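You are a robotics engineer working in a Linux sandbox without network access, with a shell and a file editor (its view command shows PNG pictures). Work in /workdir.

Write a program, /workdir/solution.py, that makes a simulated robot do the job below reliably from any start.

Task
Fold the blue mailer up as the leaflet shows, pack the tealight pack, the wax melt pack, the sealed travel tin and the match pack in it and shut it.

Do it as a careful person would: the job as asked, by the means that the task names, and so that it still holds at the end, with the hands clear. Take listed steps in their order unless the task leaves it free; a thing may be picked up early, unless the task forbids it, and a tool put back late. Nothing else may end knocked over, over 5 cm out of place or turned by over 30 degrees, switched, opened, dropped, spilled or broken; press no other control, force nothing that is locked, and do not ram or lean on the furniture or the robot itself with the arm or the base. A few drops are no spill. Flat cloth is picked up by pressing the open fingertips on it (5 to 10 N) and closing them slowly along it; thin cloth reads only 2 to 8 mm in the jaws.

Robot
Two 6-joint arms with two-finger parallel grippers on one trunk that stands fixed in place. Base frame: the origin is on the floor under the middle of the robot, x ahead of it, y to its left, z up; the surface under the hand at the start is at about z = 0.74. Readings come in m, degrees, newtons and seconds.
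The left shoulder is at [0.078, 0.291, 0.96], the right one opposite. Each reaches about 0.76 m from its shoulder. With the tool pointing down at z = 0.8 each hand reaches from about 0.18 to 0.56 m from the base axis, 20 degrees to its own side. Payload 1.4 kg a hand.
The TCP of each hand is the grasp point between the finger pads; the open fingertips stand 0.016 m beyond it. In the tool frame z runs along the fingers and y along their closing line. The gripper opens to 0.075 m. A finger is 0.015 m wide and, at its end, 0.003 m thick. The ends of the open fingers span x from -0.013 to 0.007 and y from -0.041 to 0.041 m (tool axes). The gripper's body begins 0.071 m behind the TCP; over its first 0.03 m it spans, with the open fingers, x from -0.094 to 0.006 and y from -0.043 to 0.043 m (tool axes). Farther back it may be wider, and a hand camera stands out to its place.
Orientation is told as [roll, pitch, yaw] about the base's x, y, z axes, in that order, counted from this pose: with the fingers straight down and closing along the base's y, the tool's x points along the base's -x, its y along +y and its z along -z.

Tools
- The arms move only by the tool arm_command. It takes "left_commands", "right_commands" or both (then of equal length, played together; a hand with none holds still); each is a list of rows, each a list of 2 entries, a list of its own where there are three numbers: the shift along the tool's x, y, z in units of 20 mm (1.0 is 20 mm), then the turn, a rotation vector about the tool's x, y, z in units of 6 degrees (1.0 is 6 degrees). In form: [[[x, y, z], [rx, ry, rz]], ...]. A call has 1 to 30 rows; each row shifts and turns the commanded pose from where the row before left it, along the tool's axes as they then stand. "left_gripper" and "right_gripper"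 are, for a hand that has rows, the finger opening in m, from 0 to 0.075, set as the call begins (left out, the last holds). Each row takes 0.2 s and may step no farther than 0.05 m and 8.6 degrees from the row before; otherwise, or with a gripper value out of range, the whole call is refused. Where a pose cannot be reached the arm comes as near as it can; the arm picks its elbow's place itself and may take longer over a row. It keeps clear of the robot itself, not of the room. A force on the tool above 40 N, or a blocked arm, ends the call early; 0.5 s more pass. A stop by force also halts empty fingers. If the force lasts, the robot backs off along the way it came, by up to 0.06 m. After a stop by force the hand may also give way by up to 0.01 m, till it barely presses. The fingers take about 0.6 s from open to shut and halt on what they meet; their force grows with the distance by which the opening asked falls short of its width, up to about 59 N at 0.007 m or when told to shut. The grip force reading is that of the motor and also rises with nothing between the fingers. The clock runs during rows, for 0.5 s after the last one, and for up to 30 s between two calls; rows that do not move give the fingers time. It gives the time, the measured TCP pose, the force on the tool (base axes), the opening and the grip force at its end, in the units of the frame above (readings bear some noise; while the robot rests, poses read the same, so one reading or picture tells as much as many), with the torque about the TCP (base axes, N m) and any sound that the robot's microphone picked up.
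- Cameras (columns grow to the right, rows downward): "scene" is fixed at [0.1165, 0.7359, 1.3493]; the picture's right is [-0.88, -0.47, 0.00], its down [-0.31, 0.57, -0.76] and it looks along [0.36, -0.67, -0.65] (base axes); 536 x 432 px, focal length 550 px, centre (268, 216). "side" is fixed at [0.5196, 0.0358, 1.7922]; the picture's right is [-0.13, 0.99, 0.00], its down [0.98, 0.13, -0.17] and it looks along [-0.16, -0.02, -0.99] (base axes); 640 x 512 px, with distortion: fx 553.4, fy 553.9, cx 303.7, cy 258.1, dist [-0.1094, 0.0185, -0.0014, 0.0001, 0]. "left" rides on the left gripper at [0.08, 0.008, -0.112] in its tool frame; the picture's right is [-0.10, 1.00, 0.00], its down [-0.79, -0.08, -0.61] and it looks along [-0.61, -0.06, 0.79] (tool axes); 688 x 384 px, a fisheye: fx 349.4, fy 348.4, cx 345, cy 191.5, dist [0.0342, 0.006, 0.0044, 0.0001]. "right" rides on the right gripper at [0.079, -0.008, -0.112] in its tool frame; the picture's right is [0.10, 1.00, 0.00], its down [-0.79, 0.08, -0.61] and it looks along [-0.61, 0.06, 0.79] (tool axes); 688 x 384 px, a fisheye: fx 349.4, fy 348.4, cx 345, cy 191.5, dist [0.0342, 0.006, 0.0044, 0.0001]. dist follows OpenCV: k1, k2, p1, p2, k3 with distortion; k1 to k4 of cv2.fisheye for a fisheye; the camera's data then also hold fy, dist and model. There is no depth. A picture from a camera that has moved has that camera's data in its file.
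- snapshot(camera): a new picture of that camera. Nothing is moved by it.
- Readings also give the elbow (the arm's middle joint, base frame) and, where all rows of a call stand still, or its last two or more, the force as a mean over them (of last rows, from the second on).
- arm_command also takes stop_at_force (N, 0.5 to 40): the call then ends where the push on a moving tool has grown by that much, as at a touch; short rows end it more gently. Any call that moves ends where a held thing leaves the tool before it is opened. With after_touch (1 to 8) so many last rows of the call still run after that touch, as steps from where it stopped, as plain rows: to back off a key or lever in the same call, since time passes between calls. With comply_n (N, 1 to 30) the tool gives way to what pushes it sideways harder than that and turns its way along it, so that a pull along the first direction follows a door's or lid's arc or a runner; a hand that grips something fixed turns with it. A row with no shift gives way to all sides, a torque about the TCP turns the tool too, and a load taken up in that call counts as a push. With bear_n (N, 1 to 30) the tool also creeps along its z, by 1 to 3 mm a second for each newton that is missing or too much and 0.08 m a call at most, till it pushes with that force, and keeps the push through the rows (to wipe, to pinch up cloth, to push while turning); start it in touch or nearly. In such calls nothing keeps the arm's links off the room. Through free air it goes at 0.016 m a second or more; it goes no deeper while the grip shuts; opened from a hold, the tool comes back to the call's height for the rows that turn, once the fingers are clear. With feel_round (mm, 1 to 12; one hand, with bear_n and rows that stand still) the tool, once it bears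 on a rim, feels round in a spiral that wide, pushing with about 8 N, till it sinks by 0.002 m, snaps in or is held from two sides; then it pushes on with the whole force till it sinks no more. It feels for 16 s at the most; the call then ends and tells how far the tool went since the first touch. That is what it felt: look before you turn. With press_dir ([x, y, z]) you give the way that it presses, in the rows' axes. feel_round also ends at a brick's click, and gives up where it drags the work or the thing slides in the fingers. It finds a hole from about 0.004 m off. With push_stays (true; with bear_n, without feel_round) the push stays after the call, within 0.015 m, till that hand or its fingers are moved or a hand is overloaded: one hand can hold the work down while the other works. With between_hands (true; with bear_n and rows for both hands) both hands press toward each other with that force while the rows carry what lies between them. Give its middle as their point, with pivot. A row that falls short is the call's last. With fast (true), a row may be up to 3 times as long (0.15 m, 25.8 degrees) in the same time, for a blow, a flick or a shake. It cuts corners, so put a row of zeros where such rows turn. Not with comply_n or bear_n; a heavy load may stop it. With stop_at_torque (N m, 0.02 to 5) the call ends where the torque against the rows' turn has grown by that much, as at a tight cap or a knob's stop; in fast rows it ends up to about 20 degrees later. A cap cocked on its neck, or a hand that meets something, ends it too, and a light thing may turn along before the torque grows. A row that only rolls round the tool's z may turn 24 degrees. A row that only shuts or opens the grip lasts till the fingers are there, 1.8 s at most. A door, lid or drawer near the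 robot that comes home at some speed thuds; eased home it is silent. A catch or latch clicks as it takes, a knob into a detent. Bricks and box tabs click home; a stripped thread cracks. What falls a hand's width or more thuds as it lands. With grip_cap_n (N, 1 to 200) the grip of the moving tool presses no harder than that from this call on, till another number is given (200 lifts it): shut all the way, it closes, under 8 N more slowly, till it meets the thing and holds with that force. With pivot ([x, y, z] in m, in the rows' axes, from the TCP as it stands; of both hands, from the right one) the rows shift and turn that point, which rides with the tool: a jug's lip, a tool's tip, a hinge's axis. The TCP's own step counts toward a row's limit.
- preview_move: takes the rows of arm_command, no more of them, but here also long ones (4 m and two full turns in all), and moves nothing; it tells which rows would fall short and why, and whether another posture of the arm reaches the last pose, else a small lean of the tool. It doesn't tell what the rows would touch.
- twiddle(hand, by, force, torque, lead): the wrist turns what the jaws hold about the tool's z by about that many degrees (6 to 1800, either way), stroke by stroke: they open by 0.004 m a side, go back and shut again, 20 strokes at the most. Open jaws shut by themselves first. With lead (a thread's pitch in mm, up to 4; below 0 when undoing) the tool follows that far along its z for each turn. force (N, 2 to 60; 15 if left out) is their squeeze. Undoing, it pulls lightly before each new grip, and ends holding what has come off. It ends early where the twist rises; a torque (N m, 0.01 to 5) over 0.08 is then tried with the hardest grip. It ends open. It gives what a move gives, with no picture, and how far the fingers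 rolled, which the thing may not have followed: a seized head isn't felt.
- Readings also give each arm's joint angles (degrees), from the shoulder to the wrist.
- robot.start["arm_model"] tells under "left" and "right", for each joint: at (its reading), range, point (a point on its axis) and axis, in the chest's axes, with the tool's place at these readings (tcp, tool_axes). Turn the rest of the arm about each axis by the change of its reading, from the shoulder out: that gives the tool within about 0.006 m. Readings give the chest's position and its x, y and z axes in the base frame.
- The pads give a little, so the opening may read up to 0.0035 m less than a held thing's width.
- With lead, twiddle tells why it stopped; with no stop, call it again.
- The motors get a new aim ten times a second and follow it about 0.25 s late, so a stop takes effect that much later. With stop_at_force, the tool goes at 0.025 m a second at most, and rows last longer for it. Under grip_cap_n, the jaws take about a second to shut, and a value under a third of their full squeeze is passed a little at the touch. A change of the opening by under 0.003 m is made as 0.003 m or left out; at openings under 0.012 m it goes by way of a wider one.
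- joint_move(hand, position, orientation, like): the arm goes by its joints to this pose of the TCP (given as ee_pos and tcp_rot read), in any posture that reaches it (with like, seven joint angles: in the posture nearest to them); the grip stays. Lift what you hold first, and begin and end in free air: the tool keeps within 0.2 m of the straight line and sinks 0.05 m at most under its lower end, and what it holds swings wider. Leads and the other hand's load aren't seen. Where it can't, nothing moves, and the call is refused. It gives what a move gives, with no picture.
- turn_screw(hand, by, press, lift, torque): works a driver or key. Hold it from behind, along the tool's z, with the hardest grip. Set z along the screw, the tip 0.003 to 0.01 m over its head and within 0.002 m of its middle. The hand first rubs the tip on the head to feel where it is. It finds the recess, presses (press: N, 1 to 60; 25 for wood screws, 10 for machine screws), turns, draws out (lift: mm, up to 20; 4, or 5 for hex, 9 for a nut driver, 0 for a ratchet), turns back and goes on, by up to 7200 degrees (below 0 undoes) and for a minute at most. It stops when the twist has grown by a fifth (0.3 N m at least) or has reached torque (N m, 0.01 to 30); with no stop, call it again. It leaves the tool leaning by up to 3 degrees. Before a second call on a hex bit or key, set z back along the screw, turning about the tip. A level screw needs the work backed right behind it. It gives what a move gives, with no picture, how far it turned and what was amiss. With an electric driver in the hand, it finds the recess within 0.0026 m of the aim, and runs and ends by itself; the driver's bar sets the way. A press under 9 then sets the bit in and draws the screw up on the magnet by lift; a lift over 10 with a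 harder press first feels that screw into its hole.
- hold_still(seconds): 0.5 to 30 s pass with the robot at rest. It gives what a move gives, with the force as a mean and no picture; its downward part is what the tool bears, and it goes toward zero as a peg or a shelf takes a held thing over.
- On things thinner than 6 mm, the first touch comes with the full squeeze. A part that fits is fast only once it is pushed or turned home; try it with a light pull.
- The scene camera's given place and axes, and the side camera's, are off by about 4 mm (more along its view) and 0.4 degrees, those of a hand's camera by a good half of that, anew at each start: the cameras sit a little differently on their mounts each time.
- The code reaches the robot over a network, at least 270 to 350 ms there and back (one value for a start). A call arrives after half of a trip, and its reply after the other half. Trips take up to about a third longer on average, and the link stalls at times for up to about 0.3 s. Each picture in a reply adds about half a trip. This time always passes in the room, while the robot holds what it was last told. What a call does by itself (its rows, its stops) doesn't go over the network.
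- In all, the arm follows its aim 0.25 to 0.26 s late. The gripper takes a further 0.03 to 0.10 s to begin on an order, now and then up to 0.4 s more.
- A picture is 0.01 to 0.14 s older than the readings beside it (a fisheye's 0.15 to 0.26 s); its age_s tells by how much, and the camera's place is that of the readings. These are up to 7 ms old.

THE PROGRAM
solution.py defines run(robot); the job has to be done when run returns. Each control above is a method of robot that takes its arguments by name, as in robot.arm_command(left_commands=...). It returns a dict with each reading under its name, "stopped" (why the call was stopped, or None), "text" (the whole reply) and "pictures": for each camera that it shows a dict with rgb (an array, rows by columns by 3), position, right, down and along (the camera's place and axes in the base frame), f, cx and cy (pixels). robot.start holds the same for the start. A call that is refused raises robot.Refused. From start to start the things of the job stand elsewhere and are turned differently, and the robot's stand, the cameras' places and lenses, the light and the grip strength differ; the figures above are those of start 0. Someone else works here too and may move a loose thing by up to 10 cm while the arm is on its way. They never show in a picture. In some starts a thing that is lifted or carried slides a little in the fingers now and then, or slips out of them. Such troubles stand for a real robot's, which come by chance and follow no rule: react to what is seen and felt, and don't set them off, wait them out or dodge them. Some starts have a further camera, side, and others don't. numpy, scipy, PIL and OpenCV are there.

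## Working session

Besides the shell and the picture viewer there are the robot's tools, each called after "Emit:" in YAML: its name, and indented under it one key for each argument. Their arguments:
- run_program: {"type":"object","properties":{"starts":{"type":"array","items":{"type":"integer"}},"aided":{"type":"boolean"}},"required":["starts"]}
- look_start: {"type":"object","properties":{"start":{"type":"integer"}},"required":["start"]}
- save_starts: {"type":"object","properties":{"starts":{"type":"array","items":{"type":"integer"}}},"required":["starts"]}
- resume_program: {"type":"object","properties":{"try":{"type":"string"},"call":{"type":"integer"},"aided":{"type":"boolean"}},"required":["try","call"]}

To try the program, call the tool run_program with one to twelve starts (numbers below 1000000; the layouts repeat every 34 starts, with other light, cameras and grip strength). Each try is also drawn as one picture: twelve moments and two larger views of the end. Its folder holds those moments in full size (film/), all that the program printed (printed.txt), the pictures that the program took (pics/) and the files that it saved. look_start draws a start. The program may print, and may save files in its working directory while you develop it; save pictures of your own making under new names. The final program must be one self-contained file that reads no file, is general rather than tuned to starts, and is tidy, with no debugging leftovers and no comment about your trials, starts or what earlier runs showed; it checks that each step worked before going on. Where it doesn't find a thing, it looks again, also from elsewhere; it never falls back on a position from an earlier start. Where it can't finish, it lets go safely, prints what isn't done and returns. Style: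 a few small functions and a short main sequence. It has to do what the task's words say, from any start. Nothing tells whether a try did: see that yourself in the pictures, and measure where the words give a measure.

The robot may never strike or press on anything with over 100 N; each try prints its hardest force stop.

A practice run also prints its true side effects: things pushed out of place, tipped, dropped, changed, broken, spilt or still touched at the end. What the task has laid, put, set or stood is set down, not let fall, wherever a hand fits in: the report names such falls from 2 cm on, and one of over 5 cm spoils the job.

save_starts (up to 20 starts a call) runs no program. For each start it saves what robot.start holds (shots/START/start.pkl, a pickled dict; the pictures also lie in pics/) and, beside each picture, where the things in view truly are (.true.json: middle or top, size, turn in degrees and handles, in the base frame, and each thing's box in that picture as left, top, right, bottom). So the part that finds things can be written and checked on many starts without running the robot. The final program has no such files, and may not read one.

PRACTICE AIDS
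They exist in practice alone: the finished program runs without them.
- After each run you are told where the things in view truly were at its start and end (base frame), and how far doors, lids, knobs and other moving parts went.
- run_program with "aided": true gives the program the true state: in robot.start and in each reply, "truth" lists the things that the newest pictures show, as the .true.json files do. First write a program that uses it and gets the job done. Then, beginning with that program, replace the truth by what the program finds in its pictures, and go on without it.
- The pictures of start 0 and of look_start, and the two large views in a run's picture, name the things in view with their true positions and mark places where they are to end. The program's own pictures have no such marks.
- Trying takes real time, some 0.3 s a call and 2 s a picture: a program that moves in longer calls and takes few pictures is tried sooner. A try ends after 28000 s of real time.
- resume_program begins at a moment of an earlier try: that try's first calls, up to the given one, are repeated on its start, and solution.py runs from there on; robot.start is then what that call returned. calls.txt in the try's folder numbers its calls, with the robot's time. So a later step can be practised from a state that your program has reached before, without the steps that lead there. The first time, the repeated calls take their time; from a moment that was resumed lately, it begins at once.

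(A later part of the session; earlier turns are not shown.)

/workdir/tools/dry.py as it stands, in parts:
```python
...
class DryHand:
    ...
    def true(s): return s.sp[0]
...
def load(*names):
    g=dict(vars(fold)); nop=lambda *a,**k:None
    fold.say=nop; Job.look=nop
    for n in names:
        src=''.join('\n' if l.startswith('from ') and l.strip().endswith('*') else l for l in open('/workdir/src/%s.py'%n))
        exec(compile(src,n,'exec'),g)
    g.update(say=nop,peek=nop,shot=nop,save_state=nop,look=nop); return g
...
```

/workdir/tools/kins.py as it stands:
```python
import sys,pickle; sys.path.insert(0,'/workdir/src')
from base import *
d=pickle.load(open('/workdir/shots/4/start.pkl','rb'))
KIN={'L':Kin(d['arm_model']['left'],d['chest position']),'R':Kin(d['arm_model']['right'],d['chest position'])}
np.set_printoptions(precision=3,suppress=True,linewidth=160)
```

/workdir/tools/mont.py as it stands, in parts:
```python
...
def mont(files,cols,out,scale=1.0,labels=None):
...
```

```bash
cd /workdir && cat src/dev.py src/e1.py tools/mk.sh tools/dry.py tools/logs.py tools/top.py
```

```text
from rig import *
import pickle
LOG = []; VERBOSE = False
np.set_printoptions(precision=4, suppress=True, linewidth=200)
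SHORT = {'front wall': 'front', 'back wall': 'back', 'lid': 'lid', 'tuck flap': 'tuck'}
for _s, _n in (('L', 'left'), ('R', 'right')):
    for _k, _v in {'front ear': 'fear', 'back ear': 'bear', 'outer wall': 'outer', 'wall top': 'top', 'inner wall': 'inner', 'lid wing': 'wing'}.items():
        SHORT[_n + ' ' + _k] = _v + _s
def true_angles(truth):
    return {SHORT[t['name'][12:]]: t['now'] for t in truth or [] if t['name'][12:] in SHORT and 'now' in t}
def angles(truth):
    o = ['M%s y%s t%s' % (np.round(np.array(t['centre']) * 1000).astype(int), t['yaw'], t['tilt']) for t in truth if t['name'] == 'blue mailer']
    return ' '.join(o + ['%s=%.0f' % (k, v) for k, v in true_angles(truth).items() if abs(v) >= 1.5])
def shot(rig, cam, tag='', quiet=False):
    v = rig.view(cam)
    LOG.append(dict(tag=tag, cam=cam, pic=v[1](rig.belief.x), truth=rig.truth, true={h: H.true() for h, H in rig.hands.items()},
                    w={h: H.reading('grip_width') for h, H in rig.hands.items()}, x=rig.belief.x.copy(), cov=rig.belief.cov.copy(), clock=rig.last['clock']))
    pickle.dump(LOG[-1], open('log_%03d.pkl' % len(LOG), 'wb'))
    if rig.truth and not quiet:
        print('  #%d' % len(LOG), tag, angles(rig.truth))
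    return v
def say(job, tag, pad=0, both=False):
    o = '%6.1f %-22s' % (job.rig.last['clock'], tag)
    for h in (job.worker, job.helper)[:1 + both]:
        p, F = job.feel(h, pad if h == job.worker else 0)
        o += ' | %s %s F%s w%.1f' % (h, np.round(p, 1), np.round(F, 1), job.rig.hands[h].reading('grip_width') * 1000)
    print(o)
TIP = np.array([0.001, 0.0, 0.0153])
def truthM(truth):
    m = [t for t in truth if t['name'] == 'blue mailer'][0]
    return np.array([m['centre'][0], m['centre'][1], np.radians(m['yaw'])])
def at(M, p, R, s=0, w=0.075, F=None):
    P = apply(M, np.array(p) / 1000.)
    T = pose(P - R @ (TIP + [0, s * w / 2, 0]), R)
    return T if F is None else (T, M[:3, :3] @ np.array(F, float), P)
def save_state(rig):
    print('STATE', rig.last['clock'])
    pickle.dump(dict(x=rig.belief.x, cov=rig.belief.cov, H={h: (H.cmd, H.mount, H.shift, H.kin.__dict__) for h, H in rig.hands.items()}), open('state_%07.1f.pkl' % rig.last['clock'], 'wb'))
PARK = {'L': pose([0.28, 0.33, 0.93], rpy(0, 0, 0)), 'R': pose([0.28, -0.33, 0.93], rpy(0, 0, 0))}
def calibrate(rig):
    B = rig.belief
    B.reset('place', truthM(rig.robot.start['truth']), [0.002, 0.002, 0.01])
    rig.move(L=PARK['L'], R=PARK['R'], step=0.04, wait=1)
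    print('fixed', B.update([shot(rig, c, quiet=True) for c in ('scene', 'side') if c in rig.robot.start['pictures']], (12, 6, 3, 2)))
    c = B.place()[:3, 3]
    for h, s in (('L', 1), ('R', -1)):
        H = rig.hands[h]; vs = []; ms = []
        for dx, dy, z, lean, pitch, spin in ((0, 0.06, 0.87, 0, 0, 0), (0.06, 0.0, 0.84, 30, -15, -20), (-0.03, 0.12, 0.83, 40, 0, 20), (0.03, 0.02, 0.85, 10, -25, 60), (-0.04, 0.0, 0.86, 0, 5, 90), (0.05, 0.12, 0.82, 15, -10, 40)):
            T = pose([c[0] + dx, c[1] + s * dy, z], turn([1, 0, 0], -s * lean) @ turn([0, 1, 0], pitch) @ rpy(0, 0, -s * spin))
            if H.kin.ik(T)[1] < 5: print('skip'); continue
            rig.move(**{h: T}, step=0.03, deg=8, wait=1)
            v = shot(rig, H.name, 'cal', quiet=True)
            m = H.tip_shift(v[1](B.x))
            if m is not None:
                ms.append(m)
                if len(ms) == 1: H.shift = m; v = (v[0], H.view(rig.pic))
            before = H.true()
            n = B.update([v], (36, 24, 12, 6, 3, 2) if len(vs) < 2 else (16, 8, 4, 2)); vs.append(v)
            if VERBOSE: print(h, n, None if m is None else (m * 1000).round(1), ((H.true() - before)[:3, 3] * 1000).round(1))
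        rig.move(**{h: PARK[h]}, step=0.04, deg=8)
def load_state(robot, path):
    S = pickle.load(open(path, 'rb'))
    rig = Rig.__new__(Rig); rig.robot, rig.last, rig.belief = robot, robot.start, Belief()
    rig.belief.x, rig.belief.cov = S['x'], S['cov']; rig.hands = {}
    for h, (cmd, mount, shift, kin) in S['H'].items():
        H = rig.hands[h] = Hand.__new__(Hand); H.rig, H.name, H.cmd, H.mount, H.shift = rig, NAME[h], cmd, mount, shift
        H.kin = Kin.__new__(Kin); H.kin.__dict__.update(kin)
    return rig
def begin(robot, path=None):
    if path and robot.start['clock'] > 1: return load_state(robot, path)
    rig = Rig(robot); calibrate(rig); save_state(rig); return rig

def peek(job, tag, cams=('scene',)):
    """dev: take the fold angles and place from the truth"""
    for c in cams: shot(job.rig, c, tag, quiet=c != cams[0])
    A = {}
    for l in LOG[-len(cams):]: A.update(true_angles(l['truth']))
    for k, v in A.items(): job.belief.reset(k, v, 0.05)
    return A

def compare(job, tag, n, k):
    A, M, B = {}, None, job.belief
    for l in LOG[-k:]:
        A.update(true_angles(l['truth']))
        M = next((truthM([t]) for t in l['truth'] or [] if t['name'] == 'blue mailer'), M)
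    p, mine = B.get('place'), B.angles()
    o = '  #%d %s n%d at %.0f %.0f %.1f' % (len(LOG), tag, n, p[0] * 1000, p[1] * 1000, np.degrees(p[2]))
    if M is not None:
        o += ' err %.0f %.0f %.0f' % (*(p - M)[:2] * 1000, (np.degrees(p[2] - M[2]) + 180) % 360 - 180)
    for f, v in mine.items():
        if abs(A.get(f, v) - v) > 2.5 or abs(v - SEEN.get(f, v)) > 2.5:
            o += ' %s=%.0f(%s)' % (f, v, '%.0f' % A[f] if f in A else '?')
    SEEN.update(mine)
    print(o)
SEEN = {}
def run(robot):
    rig = begin(robot, '/workdir/runs/050_start14/state_00486.1.pkl'); job = Job(rig); job.sides('L')
    stage(job)
    rig.robot.hold_still(seconds=20); peek(job, 'later')

def stage(job):
    shut_lid(job)
#!/bin/bash
# usage: mk.sh file...  -> concatenates src/base blank see rig + given files into solution.py
cd /workdir; : > solution.py; for f in base blank see rig "$@"; do grep -v '^from [a-z0-9_]* import \*' src/$f.py >> solution.py; echo >> solution.py; done; python3 -m py_compile solution.py
"""Dry run of step functions: ideal arms, prints clearances per move."""
import sys; sys.path.insert(0,'/workdir/tools')
from model import *
import fold, inspect
from fold import *
SHOW=[]
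def commanded(h,sp):
    T=sp[0]; K=KIN[h]; q,m=K.ik(T); tau=K.jac(q)[1].T@sum(np.r_[F,np.cross(P-T[:3,3],F)] for F,P in zip(sp[1::2],sp[2::2])); s=tau/SPRING
    return K.fk(q+(1+FLEX)*s/max(1,np.degrees(abs(s).max())/13))[0], np.degrees(abs(s).max())
def bodygap(P):
    v=np.vstack([v for n,v in P if n not in('upper','fore')]); a,b=v[:,0]-.16,v[:,2]-.875
    return round(1000*np.where((a>0)|(b>0),np.hypot(np.maximum(a,0),np.maximum(b,0)),np.maximum(a,b)).min())
class DryHand:
    def __init__(s,h,T): s.h=h; s.kin=KIN[h]; s.sp=(T,np.zeros(3),T[:3,3]); s.w=0.075; s.name=NAME[h]
    def true(s): return s.sp[0]
    def push(s): return s.sp[1]
    def reading(s,k): return s.w
class Dry:
    def __init__(s,x,y,yaw,**ang):
        s.belief=Belief(); s.belief.reset('place',[x,y,np.radians(yaw)],0.001); s.last={'clock':0,'stopped':None,'text':''}; s.on=True; s.quiet=False; s.worst={}; s.n=0; s.draw=set(); s.views=((0,35),(90,5),(0,89))
        for k,v in ang.items(): s.belief.reset(k,v,1)
        s.hands={'L':DryHand('L',pose([0.28,0.33,0.93],rpy(0,0,0))),'R':DryHand('R',pose([0.28,-0.33,0.93],rpy(0,0,0)))}; s.carry=None
    def mailer(s):
        M=s.belief.place() if s.carry is None else s.hands[s.carry[0]].true()@s.carry[1]
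        return mailer_parts(M,s.belief.angles())
    def move(s,grip=None,**o):
        paths={h:o[h] if isinstance(o[h],list) else [o[h]] for h in 'LR' if h in o}
        paths={h:[a if isinstance(a,tuple) else (a,np.zeros(3),a[:3,3]) for a in p] for h,p in paths.items()}
        for h,w in (grip or {}).items(): s.hands[h].w=w
        s.n+=1; worst={}
        def note(k,v,tag=''):
            if k not in worst or v<worst[k][0]: worst[k]=(v,tag)
        for i in range(max([len(p) for p in paths.values()]+[0])):
            A={h:s.hands[h].sp for h in 'LR'}; B={h:paths[h][min(i,len(paths[h])-1)] if h in paths else A[h] for h in 'LR'}
            g=[apart(A[h][0],B[h][0]) for h in 'LR']; k=int(max(1,*[np.ceil(max(d/0.03,a/20)) for d,a in g]))
            for j in range(k):
                t=(j+1)/k
                for h in 'LR': s.hands[h].sp=(blend(A[h][0],B[h][0],t),A[h][1]*(1-t)+B[h][1]*t,A[h][2]*(1-t)+B[h][2]*t,*B[h][3:])
                if not s.on: continue
                G=s.mailer(); P={};C={}
                for h in 'LR':
                    H=s.hands[h]; P[h],q,m=arm_parts(h,H.sp[0],H.w); C[h]=P[h]
                    if np.abs(H.sp[1]).max()>0:
                        c,sprung=commanded(h,H.sp); C[h],q,m2=arm_parts(h,c,H.w); m=min(m,m2); note(h+' spring',-round(sprung))
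                    if h in paths:
                        note(h+' ik',round(m),'@%d'%i); note(h+' body',bodygap(C[h])); note(h+' low',*lowest(P[h]))
                    for d,a,b in ([] if s.quiet else clearance(P[h],G,0.012)):
                        if h in paths: note(h+' '+b+(':f' if a[:2] in('f+','f-') else ':'+a),d,'@%d'%i)
                for nm,Q in (('LR',P),('cmdLR',C)):
                    for d,a,b in clearance(Q["L"],Q["R"],0.05)[:1]: note(nm,d,a+'/'+b+'@%d'%i)
        lim={'ik':15,'body':30,'low':28,'spring':-9}
        fr=[f for f in inspect.stack()[1:] if f.function not in('work','help','hold','let_go','sweep','pinch','bear','heel')][0]
        o=' '.join('%s=%s%s'%(k,v,t and '('+t+')') for k,(v,t) in sorted(worst.items()) if v<lim.get(k[2:],99))
        if s.quiet:
            for k,(v,t) in worst.items():
                k=k.split()[-1]
                if k in('ik','body','cmdLR') and v<s.worst.get((fr.function,k),(99,))[0]: s.worst[fr.function,k]=(v,fr.lineno)
        elif s.on: print('%2d %s:%d'%(s.n,fr.function,fr.lineno),o)
        if s.n in s.draw: s.show()
        if -s.n in s.draw: s.show(True)
        return True
    def report(s,lim=dict(ik=8,body=12,cmdLR=22)):
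        return ' '.join('%s:%d.%s=%d'%(f,l,k,v) for (f,k),(v,l) in s.worst.items() if v<lim[k])
    def send(s,paths,grip=None,**o):
        for h,w in (grip or {}).items(): s.hands[h].w=w
        return True
    def show(s,cmd=False):
        G=[(s.mailer(),(230,150,70))]+[(arm_parts(h,commanded(h,s.hands[h].sp)[0] if cmd else s.hands[h].sp[0],s.hands[h].w)[0],c) for h,c in (('L',(90,200,90)),('R',(90,90,230)))]
        SHOW.extend(render(G,v,s.belief.place()[:3,3]+[0,0,0.1],1100) for v in s.views)
def load(*names):
    g=dict(vars(fold)); nop=lambda *a,**k:None
    fold.say=nop; Job.look=nop
    for n in names:
        src=''.join('\n' if l.startswith('from ') and l.strip().endswith('*') else l for l in open('/workdir/src/%s.py'%n))
        exec(compile(src,n,'exec'),g)
    g.update(say=nop,peek=nop,shot=nop,save_state=nop,look=nop); return g
def out(cols=3,sc=0.8):
    if SHOW: mont(SHOW,cols,'/workdir/view/a.png',sc)
import itertools
def grid(**kw): return [dict(zip(kw,v)) for v in itertools.product(*kw.values())]
def margins(job,hands,ang,touch,cache=None):
    """hands: {side:(spot,w_mm)}, touch: {side: panels the fingers may touch}"""
    A={**job.belief.angles(),**{job.name(k):v for k,v in ang.items()}}; G=mailer_parts(job.belief.place(),A); P={}; o={}
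    for h,(sp,w) in hands.items():
        P[h],q,m=arm_parts(h,sp[0],w/1000); o['ik']=min(o.get('ik',99),round(m)); o['body']=min(o.get('body',99),bodygap(P[h])); o['low']=min(o.get('low',99),lowest(P[h])[0])
        if m<0: return o
        t=[job.name(k) for k in touch.get(h,())]
        if h in touch:
            c=[(d,a,b) for d,a,b in clearance(P[h],G,0.025) if not(a[:2] in('f+','f-') and b in t)]
            if c and c[0][0]<o.get('card',99): o['card']=c[0][0]; o['_c']=c[0][1]+'/'+c[0][2]
    if len(P)==2:
        c=clearance(P['L'],P['R'],0.05)
        if c: o['LR']=c[0][0]; o['_lr']=c[0][1]+'/'+c[0][2]
    return o
W=dict(ik=1.3,body=1,low=0.9,card=2,LR=0.8)
def search(job,cands,states,n=6,cost=lambda c:0):
    """states(c) -> list of (hands, angles, touch)"""
    res=[]
    for c in cands:
        worst={}; floor=sorted([r[0] for r in res]+[-99]*n)[-n]
        for hands,ang,touch in states(c):
            m=margins(job,hands,ang,touch)
            for k,v in m.items():
                if k[0]!='_' and v<worst.get(k,99):
                    worst[k]=v
                    if k=='card': worst['_c']=m['_c']
                    if k=='LR': worst['_lr']=m['_lr']
            s=min([40]+[W[k]*v for k,v in worst.items() if k[0]!='_'])-cost(c)
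            if s<floor: break
        res.append((s,c,worst))
    for s,c,w in sorted(res,key=lambda r:-r[0])[:n]: print('  %.0f'%s,str(c).replace("'",''),str(w).replace("'",''))
import sys,glob,pickle; sys.path.insert(0,'/workdir/src'); sys.path.insert(0,'/workdir/tools')
from base import *
from mont import mont
def lastrun(): return sorted(glob.glob('/workdir/runs/*'))[-1]
def logs(run=None):
    if run is None: run=lastrun()
    elif isinstance(run,int): run=glob.glob('/workdir/runs/%03d_*'%run)[0]
    return [pickle.load(open(f,'rb')) for f in sorted(glob.glob(run+'/log_*.pkl'))]
if __name__=='__main__':
    a=sys.argv
    L=logs(int(a[1]) if a[1]!='-' else None)
    idx=[int(x) for x in a[4].split(',')] if len(a)>4 else range(1,len(L)+1)
    mont([L[i-1]['pic']['rgb'][...,::-1] for i in idx],int(a[2]),'/workdir/view/a.png',float(a[3]),[f"{i} {L[i-1]['tag']}" for i in idx])
import sys,pickle; sys.path.insert(0,'/workdir/src'); sys.path.insert(0,'/workdir/tools')
from base import *
from mont import mont
def top(pic,z=0.74,res=0.004,xr=(0.1,0.95),yr=(-0.7,0.65)):
    xs=np.arange(xr[1],xr[0],-res); ys=np.arange(yr[1],yr[0],-res)
    P=np.stack([*np.meshgrid(xs,ys,indexing='ij'),np.full((len(xs),len(ys)),z)],-1)
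    uv=project(pic,P).astype(np.float32)
    return cv2.remap(pic['rgb'],uv[...,0],uv[...,1],cv2.INTER_LINEAR)
if __name__=='__main__':
    ims=[];S=[int(x) for x in sys.argv[2:]]
    for s in S:
        d=pickle.load(open(f'/workdir/shots/{s}/start.pkl','rb')); im=top(d['pictures'][sys.argv[1]])[...,::-1].copy()
        for x in (0.2,0.3,0.7,0.8): cv2.line(im,(0,int((0.95-x)/0.004)),(400,int((0.95-x)/0.004)),(0,0,0),1)
        cv2.circle(im,(int(0.65/0.004),int((0.95-0.43)/0.004)),int(0.236/0.004),(0,0,255),1)
        ims.append(im)
    mont(ims,5,'/workdir/view/a.png',1.0,S)
```

View /workdir/start0/pics/000_scene.png

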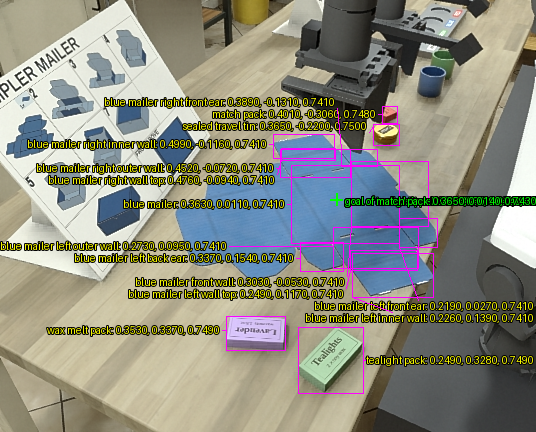

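```bash
cd /workdir && cat tools/model.py tools/tab.py tools/mont.py; ls shots/0 shots/0/pics; python3 -c "
import json;d=json.load(open('/workdir/shots/0/pics/'+sorted(__import__('os').listdir('/workdir/shots/0/pics'))[-1]));print(json.dumps(d)[:3500])"
```

```text
import sys; sys.path.insert(0,'/workdir/tools'); sys.path.insert(0,'/workdir/src')
from kins import *
from blank import *
from scipy.spatial import ConvexHull, cKDTree
def boxv(x,y,z): return np.array([[a,b,c] for a in x for b in y for c in z],float)
def cyl(a,b,r,n=10):
    a,b=np.array(a,float),np.array(b,float); d=unit(b-a); u=unit(np.cross(d,[.3,.5,.8])); v=np.cross(d,u)
    return np.array([p+r*(np.cos(t)*u+np.sin(t)*v) for p in (a,b) for t in np.arange(n)*2*np.pi/n])
SECT=[(16,-6,2.5),(-10,-31,7.5),(-30,-50,15),(-50,-70,26),(-58,-78,29),(-72,-80,29)]
def hand_parts(w,h='L'):
    w=w*1000; P=[]
    for s in (-1,1):
        for (z0,x0,t0),(z1,x1,t1) in zip(SECT,SECT[1:]):
            P.append(('f%+d'%s,np.vstack([boxv((x0,7),(s*w/2,s*(w/2+t0)),(z0,)),boxv((x1,7),(s*w/2,s*(w/2+t1)),(z1,))])))
    P.append(('rail',boxv((-94,7),(-45,45),(-100,-71))))
    P.append(('motor',cyl((-44,0,-100),(-44,0,-170),30)))
    y=8 if h=='L' else -8
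    P.append(('rod',cyl((-15,0,-128),(85,y,-121),5,6)))
    P.append(('cam',boxv((-12,12),(-12,12),(-12,12))@turn([0,1,0],37).T+[87,y,-121]))
    return [(n,v/1000) for n,v in P]
def arm_parts(h,T,w,q0=None):
    K=KIN[h]; q,m=K.ik(T,q0); F,pts,ax=K.fk(q)
    P=[(n,apply(T,v)) for n,v in hand_parts(w,h)]
    wc=apply(T,[-0.044,0,-0.166])
    P.append(('j6',cyl(wc-0.03*unit(pts[4]-wc),pts[4]+0.04*unit(pts[4]-wc),0.033)))
    P.append(('j5',cyl(pts[3]-0.038*ax[3],pts[3]+0.038*ax[3],0.035)))
    P.append(('j56',cyl(pts[3],pts[4],0.033)))
    P.append(('fore',cyl(pts[2],pts[3],0.038)))
    P.append(('upper',cyl(pts[1],pts[2],0.042)))
    return P,q,m
def mailer_parts(M,ang):
    Ps=panel_poses(ang); out=[]
    for n,(_,_,_,o) in PANELS.items():
        v=np.array([[x/1000,y/1000,z] for x,y in o for z in (0,CARD)])
        out.append((n,apply(M@Ps[n],v)))
    return out
def gjk(A,B):
    # distance between convex hulls (Gilbert's algorithm with small QP)
    from scipy.optimize import nnls
    S=[A[0]-B[0]]; v=S[0]
    for _ in range(30):
        p=A[np.argmin(A@v)]-B[np.argmax(B@v)]
        if v@v-v@p<1e-9+1e-3*(v@v): break
        S.append(p); W=np.array(S)
        l,_=nnls(np.vstack([W.T*100,np.ones(len(W))*10]),[0,0,0,10]); l/=l.sum()
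        v=l@W; S=[s for s,k in zip(S,l) if k>1e-9]
        if v@v<1e-10: return 0.0
    return float(np.linalg.norm(v))
def clearance(P,Q,limit=0.04,skip=()):
    out={}
    for n,a in P:
        lo,hi=a.min(0),a.max(0)
        for m,b in Q:
            if (n,m) in skip: continue
            if np.linalg.norm(np.maximum(0,np.maximum(lo-b.max(0),b.min(0)-hi)))>limit: continue
            d=gjk(a,b)
            if d<limit: out[n,m]=min(out.get((n,m),1),d)
    return sorted((round(d*1000),k[0],k[1]) for k,d in out.items())
def lowest(P): 
    return sorted((round((v[:,2].min()-0.74)*1000),n) for n,v in P if not n.startswith('f') )[0]
def render(groups,view,centre,scale=1400,size=(520,440)):
    az,el=np.radians(view); d=np.array([np.cos(el)*np.cos(az),np.cos(el)*np.sin(az),-np.sin(el)])
    r=np.array([np.sin(az),-np.cos(az),0]); dn=np.cross(d,r); B=np.array([r,dn,d])
    W,H=size; img=np.full((H,W,3),235,np.uint8); zb=np.full((H,W),9.,np.float32)
    for parts,col in groups:
        for n,v in parts:
            try: hull=ConvexHull(v)
            except Exception: continue
            c=(v-centre)@B.T; uv=c[:,:2]*scale+[W/2,H/2]
            for tri,eq in zip(hull.simplices,hull.equations):
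                nn=B@eq[:3]
                if nn[2]>-1e-3: continue
                t=uv[tri]; x0,y0=np.maximum(np.floor(t.min(0)).astype(int),0); x1,y1=np.minimum(np.ceil(t.max(0)).astype(int)+1,[W,H])
                if x1<=x0 or y1<=y0: continue
                m=np.zeros((y1-y0,x1-x0),np.uint8); cv2.fillConvexPoly(m,np.round((t-[x0,y0])*16).astype(np.int32),1,shift=4)
                X,Y=np.meshgrid(np.arange(x0,x1),np.arange(y0,y1))
                z=c[tri[0],2]-(nn[0]*(X-t[0,0])+nn[1]*(Y-t[0,1]))/scale/nn[2]
                z=np.clip(z,c[tri,2].min(),c[tri,2].max())
                k=(m>0)&(z<zb[y0:y1,x0:x1]); zb[y0:y1,x0:x1][k]=z[k]
                img[y0:y1,x0:x1][k]=np.array(col)*(0.55+0.45*abs(nn@unit([.4,.5,.75])))
    e=(np.abs(cv2.Laplacian(np.minimum(zb,1),cv2.CV_32F))>0.004); img[e]=img[e]//2
    return img
def check(M,ang,L=None,R=None,wl=0,wr=0,show=None,views=((0,35),(90,5),(0,89)),quiet=False):
    G=[(mailer_parts(M,ang),(230,150,70))]; A={}; s=''
    for h,T,w,col in (('L',L,wl,(90,200,90)),('R',R,wr,(90,90,230))):
        if T is None: continue
        P,q,m=arm_parts(h,T,w); A[h]=P; G.append((P,col))
        s+=f" {h}: m{m:.0f} low{lowest(P)} {[c for c in clearance(P,G[0][0],0.012)][:6]}"
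    if len(A)==2: s+=f" LR {clearance(A['L'],A['R'])[:3]}"
    if not quiet: print(s.replace("'",""))
    ims=[render(G,v,M[:3,3]+[0,0,0.07]) for v in views] if show is not None else None
    if show is not None: show+=ims
    return s
TIP=np.array([0.001,0,0.016])
def at(M,p,R,s=0,w=0):
    return pose(apply(M,np.array(p)/1000.)-R@(TIP+[0,s*w/2,0]),R)
from mont import mont
import json,glob,pickle,numpy as np
for s in range(34):
    T={}
    for f in glob.glob(f'shots/{s}/pics/*.true.json'):
        for t in json.load(open(f))['things']: T[t['name']]=t
    d=pickle.load(open(f'shots/{s}/start.pkl','rb'))
    m=T['blue mailer']
    o=f"{s:2d} M {m['centre']} {m['size']} {m['yaw']:5.0f} in {T['blue mailer inside']['size']}"
    for n in ['tealight pack','wax melt pack','sealed travel tin','match pack']:
        t=T.get(n)
        o+=f" | {t['centre'][:2]} {t['yaw']:.0f} {[int(x*1000) for x in t['size']]}" if t else ' | -'
    print(o, 'side' in d['pictures'])
names=set()
for f in glob.glob('shots/*/pics/*.true.json'):
    for t in json.load(open(f))['things']: names.add(t['name'])
print(sorted(names))
import sys,cv2,numpy as np
def mont(files,cols,out,scale=1.0,labels=None):
    ims=[cv2.imread(f) if isinstance(f,str) else f for f in files]
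    h=max(i.shape[0] for i in ims); w=max(i.shape[1] for i in ims)
    rows=(len(ims)+cols-1)//cols
    M=np.zeros((rows*h,cols*w,3),np.uint8)
    for k,i in enumerate(ims):
        i=i.copy()
        if labels: cv2.putText(i,str(labels[k]),(5,22),cv2.FONT_HERSHEY_SIMPLEX,0.7,(0,0,255),2)
        M[k//cols*h:k//cols*h+i.shape[0],k%cols*w:k%cols*w+i.shape[1]]=i
    if scale!=1: M=cv2.resize(M,None,fx=scale,fy=scale,interpolation=cv2.INTER_AREA if scale<1 else cv2.INTER_CUBIC)
    cv2.imwrite(out,M)
if __name__=='__main__':
    mont(sys.argv[4:],int(sys.argv[2]),sys.argv[1],float(sys.argv[3]),[f.split('/')[-1] for f in sys.argv[4:]])
shots/0:
pics
start.pkl

shots/0/pics:
000_left.json
000_left.png
000_left.true.json
000_right.json
000_right.png
000_right.true.json
000_scene.json
000_scene.png
000_scene.true.json
000_side.json
000_side.png
000_side.true.json
{"time_s": 0.0, "things": [{"name": "blue mailer", "centre": [0.363, 0.011, 0.741], "size": [0.186, 0.118, 0.003], "yaw": -43.0, "tilt": 0, "foot_top_z": [0.74, 0.743], "box": [251, 212, 360, 321]}, {"name": "tealight pack", "centre": [0.249, 0.328, 0.749], "size": [0.082, 0.042, 0.019], "yaw": -103.0, "tilt": 0, "foot_top_z": [0.74, 0.759], "box": [463, 215, 496, 246]}, {"name": "blue mailer inside", "top": [0.365, 0.014, 0.743], "size": [0.142, 0.091], "yaw": -43.0}, {"name": "wax melt pack", "centre": [0.353, 0.337, 0.749], "size": [0.075, 0.04, 0.018], "yaw": 24.0, "tilt": 0, "foot_top_z": [0.74, 0.758], "box": [455, 260, 490, 304]}, {"name": "sealed travel tin", "centre": [0.365, -0.22, 0.75], "size": [0.05, 0.05, 0.021], "yaw": 72.0, "tilt": 0, "foot_top_z": [0.74, 0.761], "box": [169, 237, 196, 264]}, {"name": "match pack", "centre": [0.401, -0.306, 0.748], "size": [0.056, 0.036, 0.017], "yaw": -26.0, "tilt": 0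, "foot_top_z": [0.74, 0.757], "box": [121, 246, 154, 281]}, {"name": "blue mailer front wall", "centre": [0.303, -0.053, 0.741], "moves": "turns", "axis": [-0.73, 0.68, 0.0], "pivot": [0.322, -0.032, 0.741], "now": 0.0, "shut_open": [90.0, 0.0], "box": [262, 191, 319, 245]}, {"name": "blue mailer right front ear", "centre": [0.389, -0.131, 0.741], "handles": [[0.406, -0.142, 0.741]], "moves": "turns", "axis": [-0.68, -0.73, 0.0], "pivot": [0.368, -0.115, 0.741], "now": -0.0, "shut_open": [90.0, 0.0], "box": [212, 258, 236, 288]}, {"name": "blue mailer right outer wall", "centre": [0.452, -0.072, 0.741], "moves": "turns", "axis": [-0.68, -0.73, 0.0], "pivot": [0.431, -0.052, 0.741], "now": -0.0, "shut_open": [90.0, 0.0], "box": [222, 280, 286, 342]}, {"name": "blue mailer left front ear", "centre": [0.219, 0.027, 0.741], "handles": [[0.206, 0.044, 0.741]], "moves": "turns", "axis": [0.68, 0.73, 0.0], "pivot": [0.236, 0.008, 0.741], "now": -0.0, "shut_open": [90.0, 0.0], "box": [301, 181, 339, 212]}, {"name": "blue mailer left back ear", "centre": [0.337, 0.154, 0.741], "handles": [[0.319, 0.165, 0.741]], "moves": "turns", "axis": [0.68, 0.73, 0.0], "pivot": [0.357, 0.138, 0.741], "now": 0.0, "shut_open": [90.0, 0.0], "box": [360, 254, 391, 282]}, {"name": "blue mailer left wall top", "centre": [0.249, 0.117, 0.741], "moves": "turns", "axis": [0.68, 0.73, 0.0], "pivot": [0.252, 0.115, 0.741], "now": 0.0, "shut_open": [90.0, 0.0], "box": [344, 193, 371, 227]}, {"name": "blue mailer left inner wall", "centre": [0.226, 0.139, 0.741], "handles": [[0.211, 0.153, 0.741]], "moves": "turns", "axis": [0.68, 0.73, 0.0], "pivot": [0.247, 0.119, 0.741], "now": 0.0, "shut_open": [90.0, 0.0], "box": [347, 177, 394, 221]}, {"name": "blue mailer left outer wall", "centre": [0.273, 0.095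, 0.741], "moves": "turns", "axis": [0.68, 0.73, 0.0], "pivot": [0.294, 0.075, 0.741], "now": -0.0, "shut_open": [90.0, 0.0], "box": [321, 194, 371, 259]}, {"name": "blue mailer right wall top", "centre": [0.476, -0.094, 0.741], "moves": "turns", "axis": [-0.68, -0.73, 0.0], "pivot": [0.473, -0.092, 0.741], "now": 0.0, "shut_open": [90.0, 0.0], "box": [221, 294, 260, 342]}, {"name": "blue mailer right inner wall", "centre": [0.499, -0.116, 0.741], "handles": [[0.514, -0.13, 0.741]], "moves": "turns", "axis": [-0.68, -0.73, 0.0], "pivot": [0.478, -0.096, 0.741], "now": 0.0, "shut_open": [90.0, 0.0], "box": [199, 296, 257, 360]}]}
```

```bash
cd /workdir && python3 tools/top.py side $(seq 0 19)
```

```text
(no output)
```

View /workdir/view/a.png

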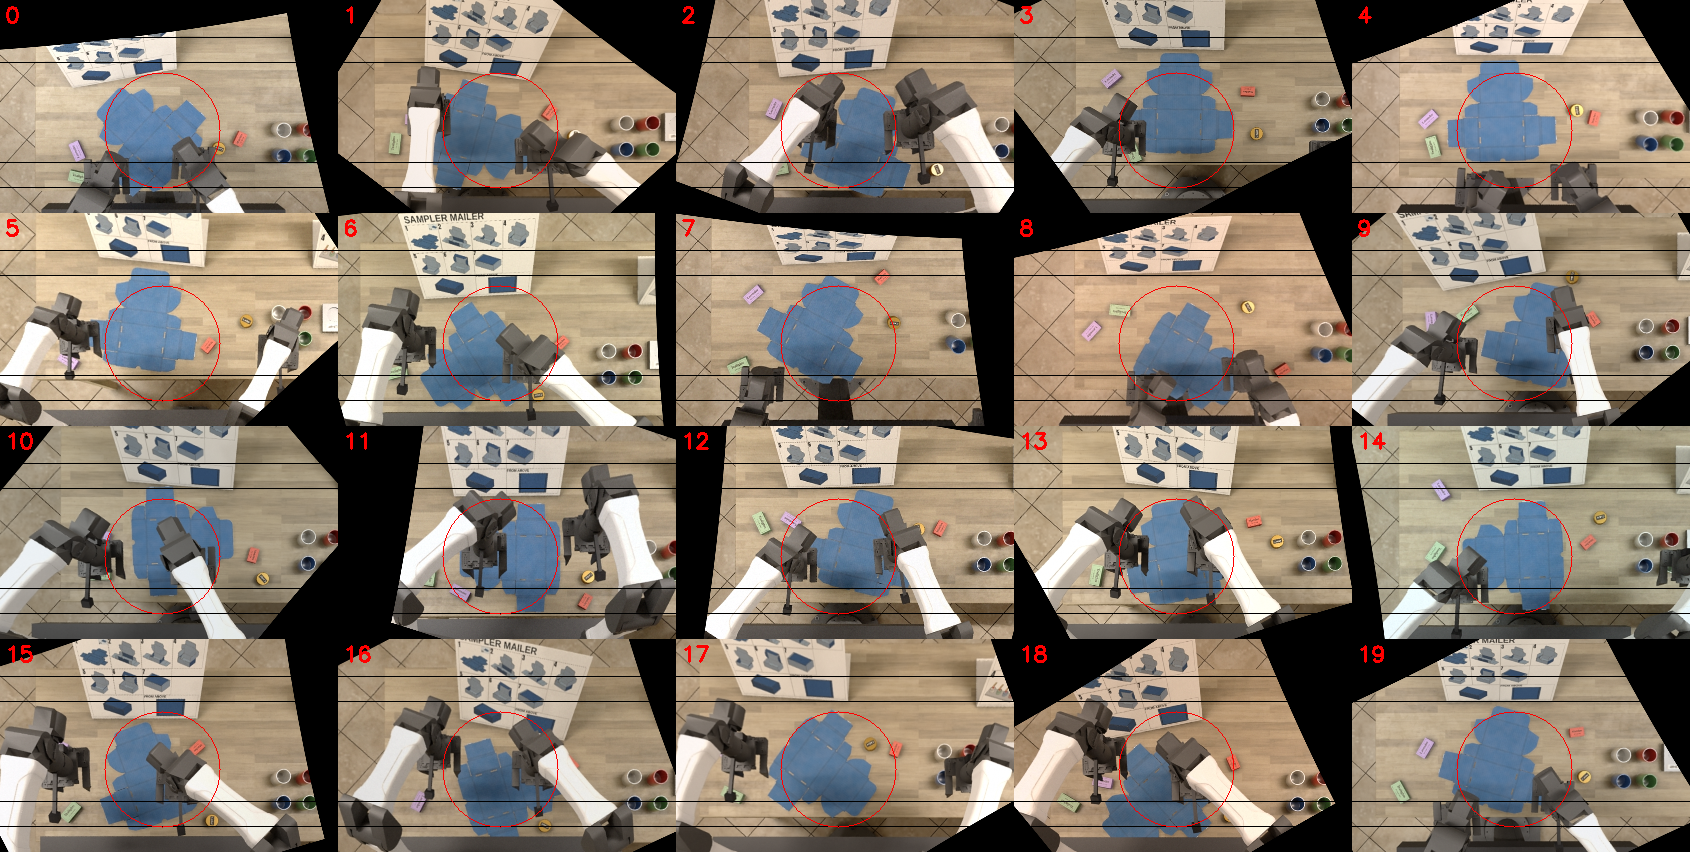

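```bash
cd /workdir && python3 tools/tab.py | cut -c1-260 | sed 's/\[0.186, 0.118, 0.003\]//; s/in \[0.142, 0.091\]//; s/, 0.741\]/]/' | head -34
```

```text
 0 M [0.363, 0.011]    -43  | [0.249, 0.328] -103 [82, 42, 19] | [0.353, 0.337] 24 [75, 40, 18] | [0.365, -0.22] 72 [50, 50, 21] | [0.401, -0.306] -26 [56, 36, 17] True
 1 M [0.404, 0.16]    165  | [0.368, 0.424] -6 [82, 42, 19] | [0.461, 0.346] -92 [75, 40, 18] | [0.395, -0.284] 174 [50, 50, 21] | [0.491, -0.186] -36 [56, 36, 17] True
 2 M [0.312, -0.066]   -109  | [0.271, 0.24] -80 [82, 42, 19] | [0.51, 0.255] -25 [75, 40, 18] | [0.273, -0.382] -158 [50, 50, 21] | [0.598, -0.283] -77 [56, 36, 17] True
 3 M [0.454, -0.006]    -91  | [0.342, 0.173] 23 [82, 42, 19] | [0.633, 0.259] -49 [75, 40, 18] | [0.413, -0.314] -1 [50, 50, 21] | [0.582, -0.28] 88 [56, 36, 17] True
 4 M [0.426, 0.05]    -88  | [0.369, 0.321] 16 [82, 42, 19] | [0.477, 0.34] -47 [75, 40, 18] | [0.514, -0.243] -172 [50, 50, 21] | [0.483, -0.314] -15 [56, 36, 17] True
 5 M [0.448, 0.083]    -98  | [0.516, 0.393] -166 [82, 42, 19] | [0.364, 0.372] -122 [75, 40, 18] | [0.518, -0.334] -115 [50, 50, 21] | [0.423, -0.184] 142 [56, 36, 17] True
 6 M [0.387, 0.045]     32  | [0.316, 0.408] -76 [82, 42, 19] | [0.457, 0.42] 178 [75, 40, 18] | [0.224, -0.147] 100 [50, 50, 21] | [0.429, -0.24] -46 [56, 36, 17] True
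 7 M [0.429, 0.11]   -119  | [0.348, 0.393] -66 [82, 42, 19] | [0.631, 0.334] -49 [75, 40, 18] | [0.519, -0.223] 86 [50, 50, 21] | [0.7, -0.176] -47 [56, 36, 17] True
 8 M [0.379, 0.016]    151  | [0.56, 0.225] 84 [82, 42, 19] | [0.478, 0.338] 137 [75, 40, 18] | [0.572, -0.278] 31 [50, 50, 21] | [0.321, -0.416] 123 [56, 36, 17] True
 9 M [0.388, -0.082]   -102  | [0.548, 0.188] -55 [82, 42, 19] | [0.518, 0.333] -175 [75, 40, 18] | [0.693, -0.228] 172 [50, 50, 21] | [0.526, -0.31] 34 [56, 36, 17] True
10 M [0.482, 0.005]   -178  | [0.348, 0.245] 92 [82, 42, 19] | [0.483, 0.232] -18 [75, 40, 18] | [0.334, -0.394] 42 [50, 50, 21] | [0.428, -0.357] 165 [56, 36, 17] True
11 M [0.422, -0.116]     -1  | [0.351, 0.283] 172 [82, 42, 19] | [0.283, 0.164] -119 [75, 40, 18] | [0.34, -0.34] 129 [50, 50, 21] | [0.246, -0.329] 150 [56, 36, 17] True
12 M [0.402, -0.084]   -104  | [0.554, 0.3] -154 [82, 42, 19] | [0.563, 0.183] 58 [75, 40, 18] | [0.53, -0.317] 14 [50, 50, 21] | [0.537, -0.404] -26 [56, 36, 17] True
13 M [0.372, -0.021]    -80  | [0.356, 0.316] 169 [82, 42, 19] | [0.514, 0.309] 70 [75, 40, 18] | [0.486, -0.399] -78 [50, 50, 21] | [0.567, -0.309] -77 [56, 36, 17] True
14 M [0.435, -0.082]      2  | [0.445, 0.307] 145 [82, 42, 19] | [0.692, 0.286] -147 [75, 40, 18] | [0.583, -0.344] 106 [50, 50, 21] | [0.487, -0.296] 131 [56, 36, 17] True
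15 M [0.332, 0.031]    -70  | [0.26, 0.362] -40 [82, 42, 19] | [0.499, 0.404] -24 [75, 40, 18] | [0.223, -0.194] 177 [50, 50, 21] | [0.513, -0.137] 132 [56, 36, 17] True
16 M [0.335, 0.03]   -164  | [0.5, 0.22] 154 [82, 42, 19] | [0.303, 0.316] 153 [75, 40, 18] | [0.207, -0.175] 63 [50, 50, 21] | [0.45, -0.28] -137 [56, 36, 17] True
17 M [0.467, 0.113]    143  | [0.328, 0.418] -115 [82, 42, 19] | [0.485, 0.424] -109 [75, 40, 18] | [0.529, -0.127] 118 [50, 50, 21] | [0.51, -0.228] -20 [56, 36, 17] True
18 M [0.344, 0.045]     42  | [0.3, 0.426] 59 [82, 42, 19] | [0.381, 0.293] -101 [75, 40, 18] | [0.248, -0.209] -7 [50, 50, 21] | [0.459, -0.222] -156 [56, 36, 17] True
19 M [0.397, 0.087]   -106  | [0.344, 0.455] -151 [82, 42, 19] | [0.518, 0.357] -31 [75, 40, 18] | [0.404, -0.272] -46 [50, 50, 21] | [0.581, -0.243] -83 [56, 36, 17] True
20 M [0.376, -0.058]    -92  | [0.576, 0.241] 143 [82, 42, 19] | [0.363, 0.236] 89 [75, 40, 18] | [0.611, -0.248] -15 [50, 50, 21] | [0.514, -0.335] 168 [56, 36, 17] True
21 M [0.433, -0.039]     24  | [0.564, 0.302] -95 [82, 42, 19] | [0.317, 0.356] 90 [75, 40, 18] | [0.384, -0.351] -119 [50, 50, 21] | [0.347, -0.261] 64 [56, 36, 17] True
22 M [0.482, -0.111]     40  | [0.39, 0.343] -53 [82, 42, 19] | [0.536, 0.276] 137 [75, 40, 18] | [0.385, -0.356] -143 [50, 50, 21] | [0.662, -0.305] 161 [56, 36, 17] True
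23 M [0.432, -0.011]    -21  | [0.401, 0.392] -154 [82, 42, 19] | [0.31, 0.289] -103 [75, 40, 18] | [0.303, -0.325] -39 [50, 50, 21] | [0.367, -0.197] -7 [56, 36, 17] True
24 M [0.361, 0.126]    -79  | [0.409, 0.443] 90 [82, 42, 19] | [0.562, 0.382] -36 [75, 40, 18] | [0.437, -0.214] -43 [50, 50, 21] | [0.516, -0.064] -24 [56, 36, 17] True
25 M [0.457, 0.11]    -88  | [0.566, 0.313] 149 [82, 42, 19] | [0.371, 0.403] 166 [75, 40, 18] | [0.634, -0.186] -155 [50, 50, 21] | [0.487, -0.231] -86 [56, 36, 17] True
26 M [0.469, -0.128]   -142  | [0.427, 0.141] -77 [82, 42, 19] | [0.62, 0.143] -128 [75, 40, 18] | [0.395, -0.505] -86 [50, 50, 21] | [0.541, -0.435] -177 [56, 36, 17] True
27 M [0.465, -0.037]   -107  | [0.529, 0.236] -172 [82, 42, 19] | [0.635, 0.189] -111 [75, 40, 18] | [0.582, -0.395] -132 [50, 50, 21] | [0.583, -0.275] -89 [56, 36, 17] True
28 M [0.436, 0.157]    -96  | [0.309, 0.392] 171 [82, 42, 19] | [0.387, 0.495] 122 [75, 40, 18] | [0.377, -0.121] -56 [50, 50, 21] | [0.341, -0.215] 155 [56, 36, 17] True
29 M [0.316, 0.024]   -106  | [0.594, 0.351] -153 [82, 42, 19] | [0.469, 0.274] -169 [75, 40, 18] | [0.406, -0.231] -178 [50, 50, 21] | [0.39, -0.353] 70 [56, 36, 17] True
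30 M [0.452, 0.168]     84  | [0.293, 0.424] -20 [82, 42, 19] | [0.402, 0.448] 103 [75, 40, 18] | [0.352, -0.204] 91 [50, 50, 21] | [0.505, -0.139] -87 [56, 36, 17] True
31 M [0.341, -0.089]    -69  | [0.437, 0.295] 21 [82, 42, 19] | [0.296, 0.184] -72 [75, 40, 18] | [0.397, -0.4] 99 [50, 50, 21] | [0.577, -0.253] -173 [56, 36, 17] True
32 M [0.421, 0.066]    -76  | [0.406, 0.35] 8 [82, 42, 19] | [0.667, 0.337] -18 [75, 40, 18] | [0.644, -0.295] -88 [50, 50, 21] | [0.588, -0.166] -105 [56, 36, 17] True
33 M [0.382, -0.031]    -95  | [0.513, 0.181] 111 [82, 42, 19] | [0.499, 0.31] -130 [75, 40, 18] | [0.462, -0.268] 171 [50, 50, 21] | [0.518, -0.418] -172 [56, 36, 17] True
```

```bash
cd /workdir && cat > /tmp/col.py <<'E'
import sys,json,glob,pickle; sys.path.insert(0,'/workdir/src'); sys.path.insert(0,'/workdir/tools')
from see import *
from mont import mont
names=['tealight pack','wax melt pack','sealed travel tin','match pack']
ims=[]
for s in (0,1,4,8,14,17,20,26,29,31):
    d=pickle.load(open(f'shots/{s}/start.pkl','rb'))
    for cam in ('scene','side','left','right'):
        T={t['name']:t for t in json.load(open(f'shots/{s}/pics/000_{cam}.true.json'))['things']}
        for n in names:
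            if n in T and cam!='side':
                l,t,r,b=T[n]['box']; cx,cy=(l+r)//2,(t+b)//2; h=max(r-l,b-t)*3//4+4
                im=cv2.copyMakeBorder(d['pictures'][cam]['rgb'],200,200,200,200,0)[cy+200-h:cy+200+h,cx+200-h:cx+200+h]
                ims.append((names.index(n),cv2.resize(im[...,::-1],(110,110),interpolation=cv2.INTER_CUBIC)))
ims.sort(key=lambda a:a[0])
mont([i for _,i in ims],14,'view/a.png')
print(d['pictures']['scene'].keys(), d.keys())
E
python3 /tmp/col.py
```

```text
Traceback (most recent call last):
  File "/tmp/col.py", line 12, in <module>
    l,t,r,b=T[n]['box']; cx,cy=(l+r)//2,(t+b)//2; h=max(r-l,b-t)*3//4+4
            ~~~~^^^^^^^
KeyError: 'box'
```

View /workdir/view/a.png

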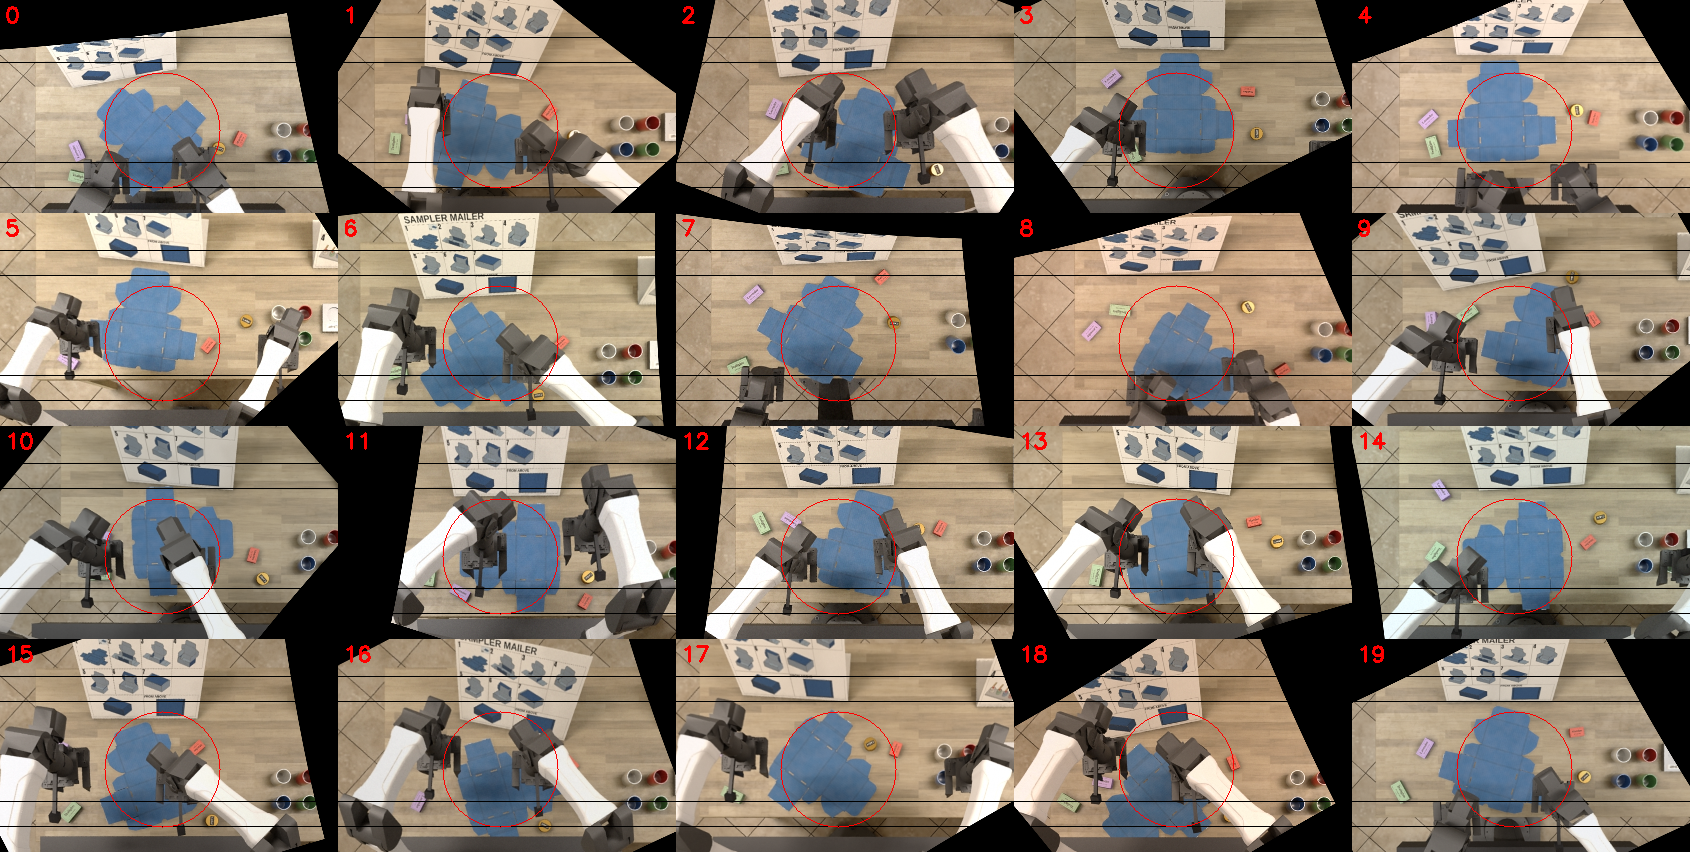

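```bash
cd /workdir && sed -i "s/if n in T and cam!='side':/if n in T and cam!='side' and 'box' in T[n]:/" /tmp/col.py && python3 /tmp/col.py
```

```text
dict_keys(['position', 'right', 'down', 'along', 'f', 'cx', 'cy', 'age_s', 'rgb']) dict_keys(['stopped', 'text', 'clock', 'left_ee_pos', 'left_tcp_rot', 'left_wrist_force', 'left_torque', 'left_grip_width', 'left_finger_force', 'left_joint angles', 'left_elbow', 'right_ee_pos', 'right_tcp_rot', 'right_wrist_force', 'right_torque', 'right_grip_width', 'right_finger_force', 'right_joint angles', 'right_elbow', 'chest position', 'chest axes', 'pictures', 'arm_model'])
```

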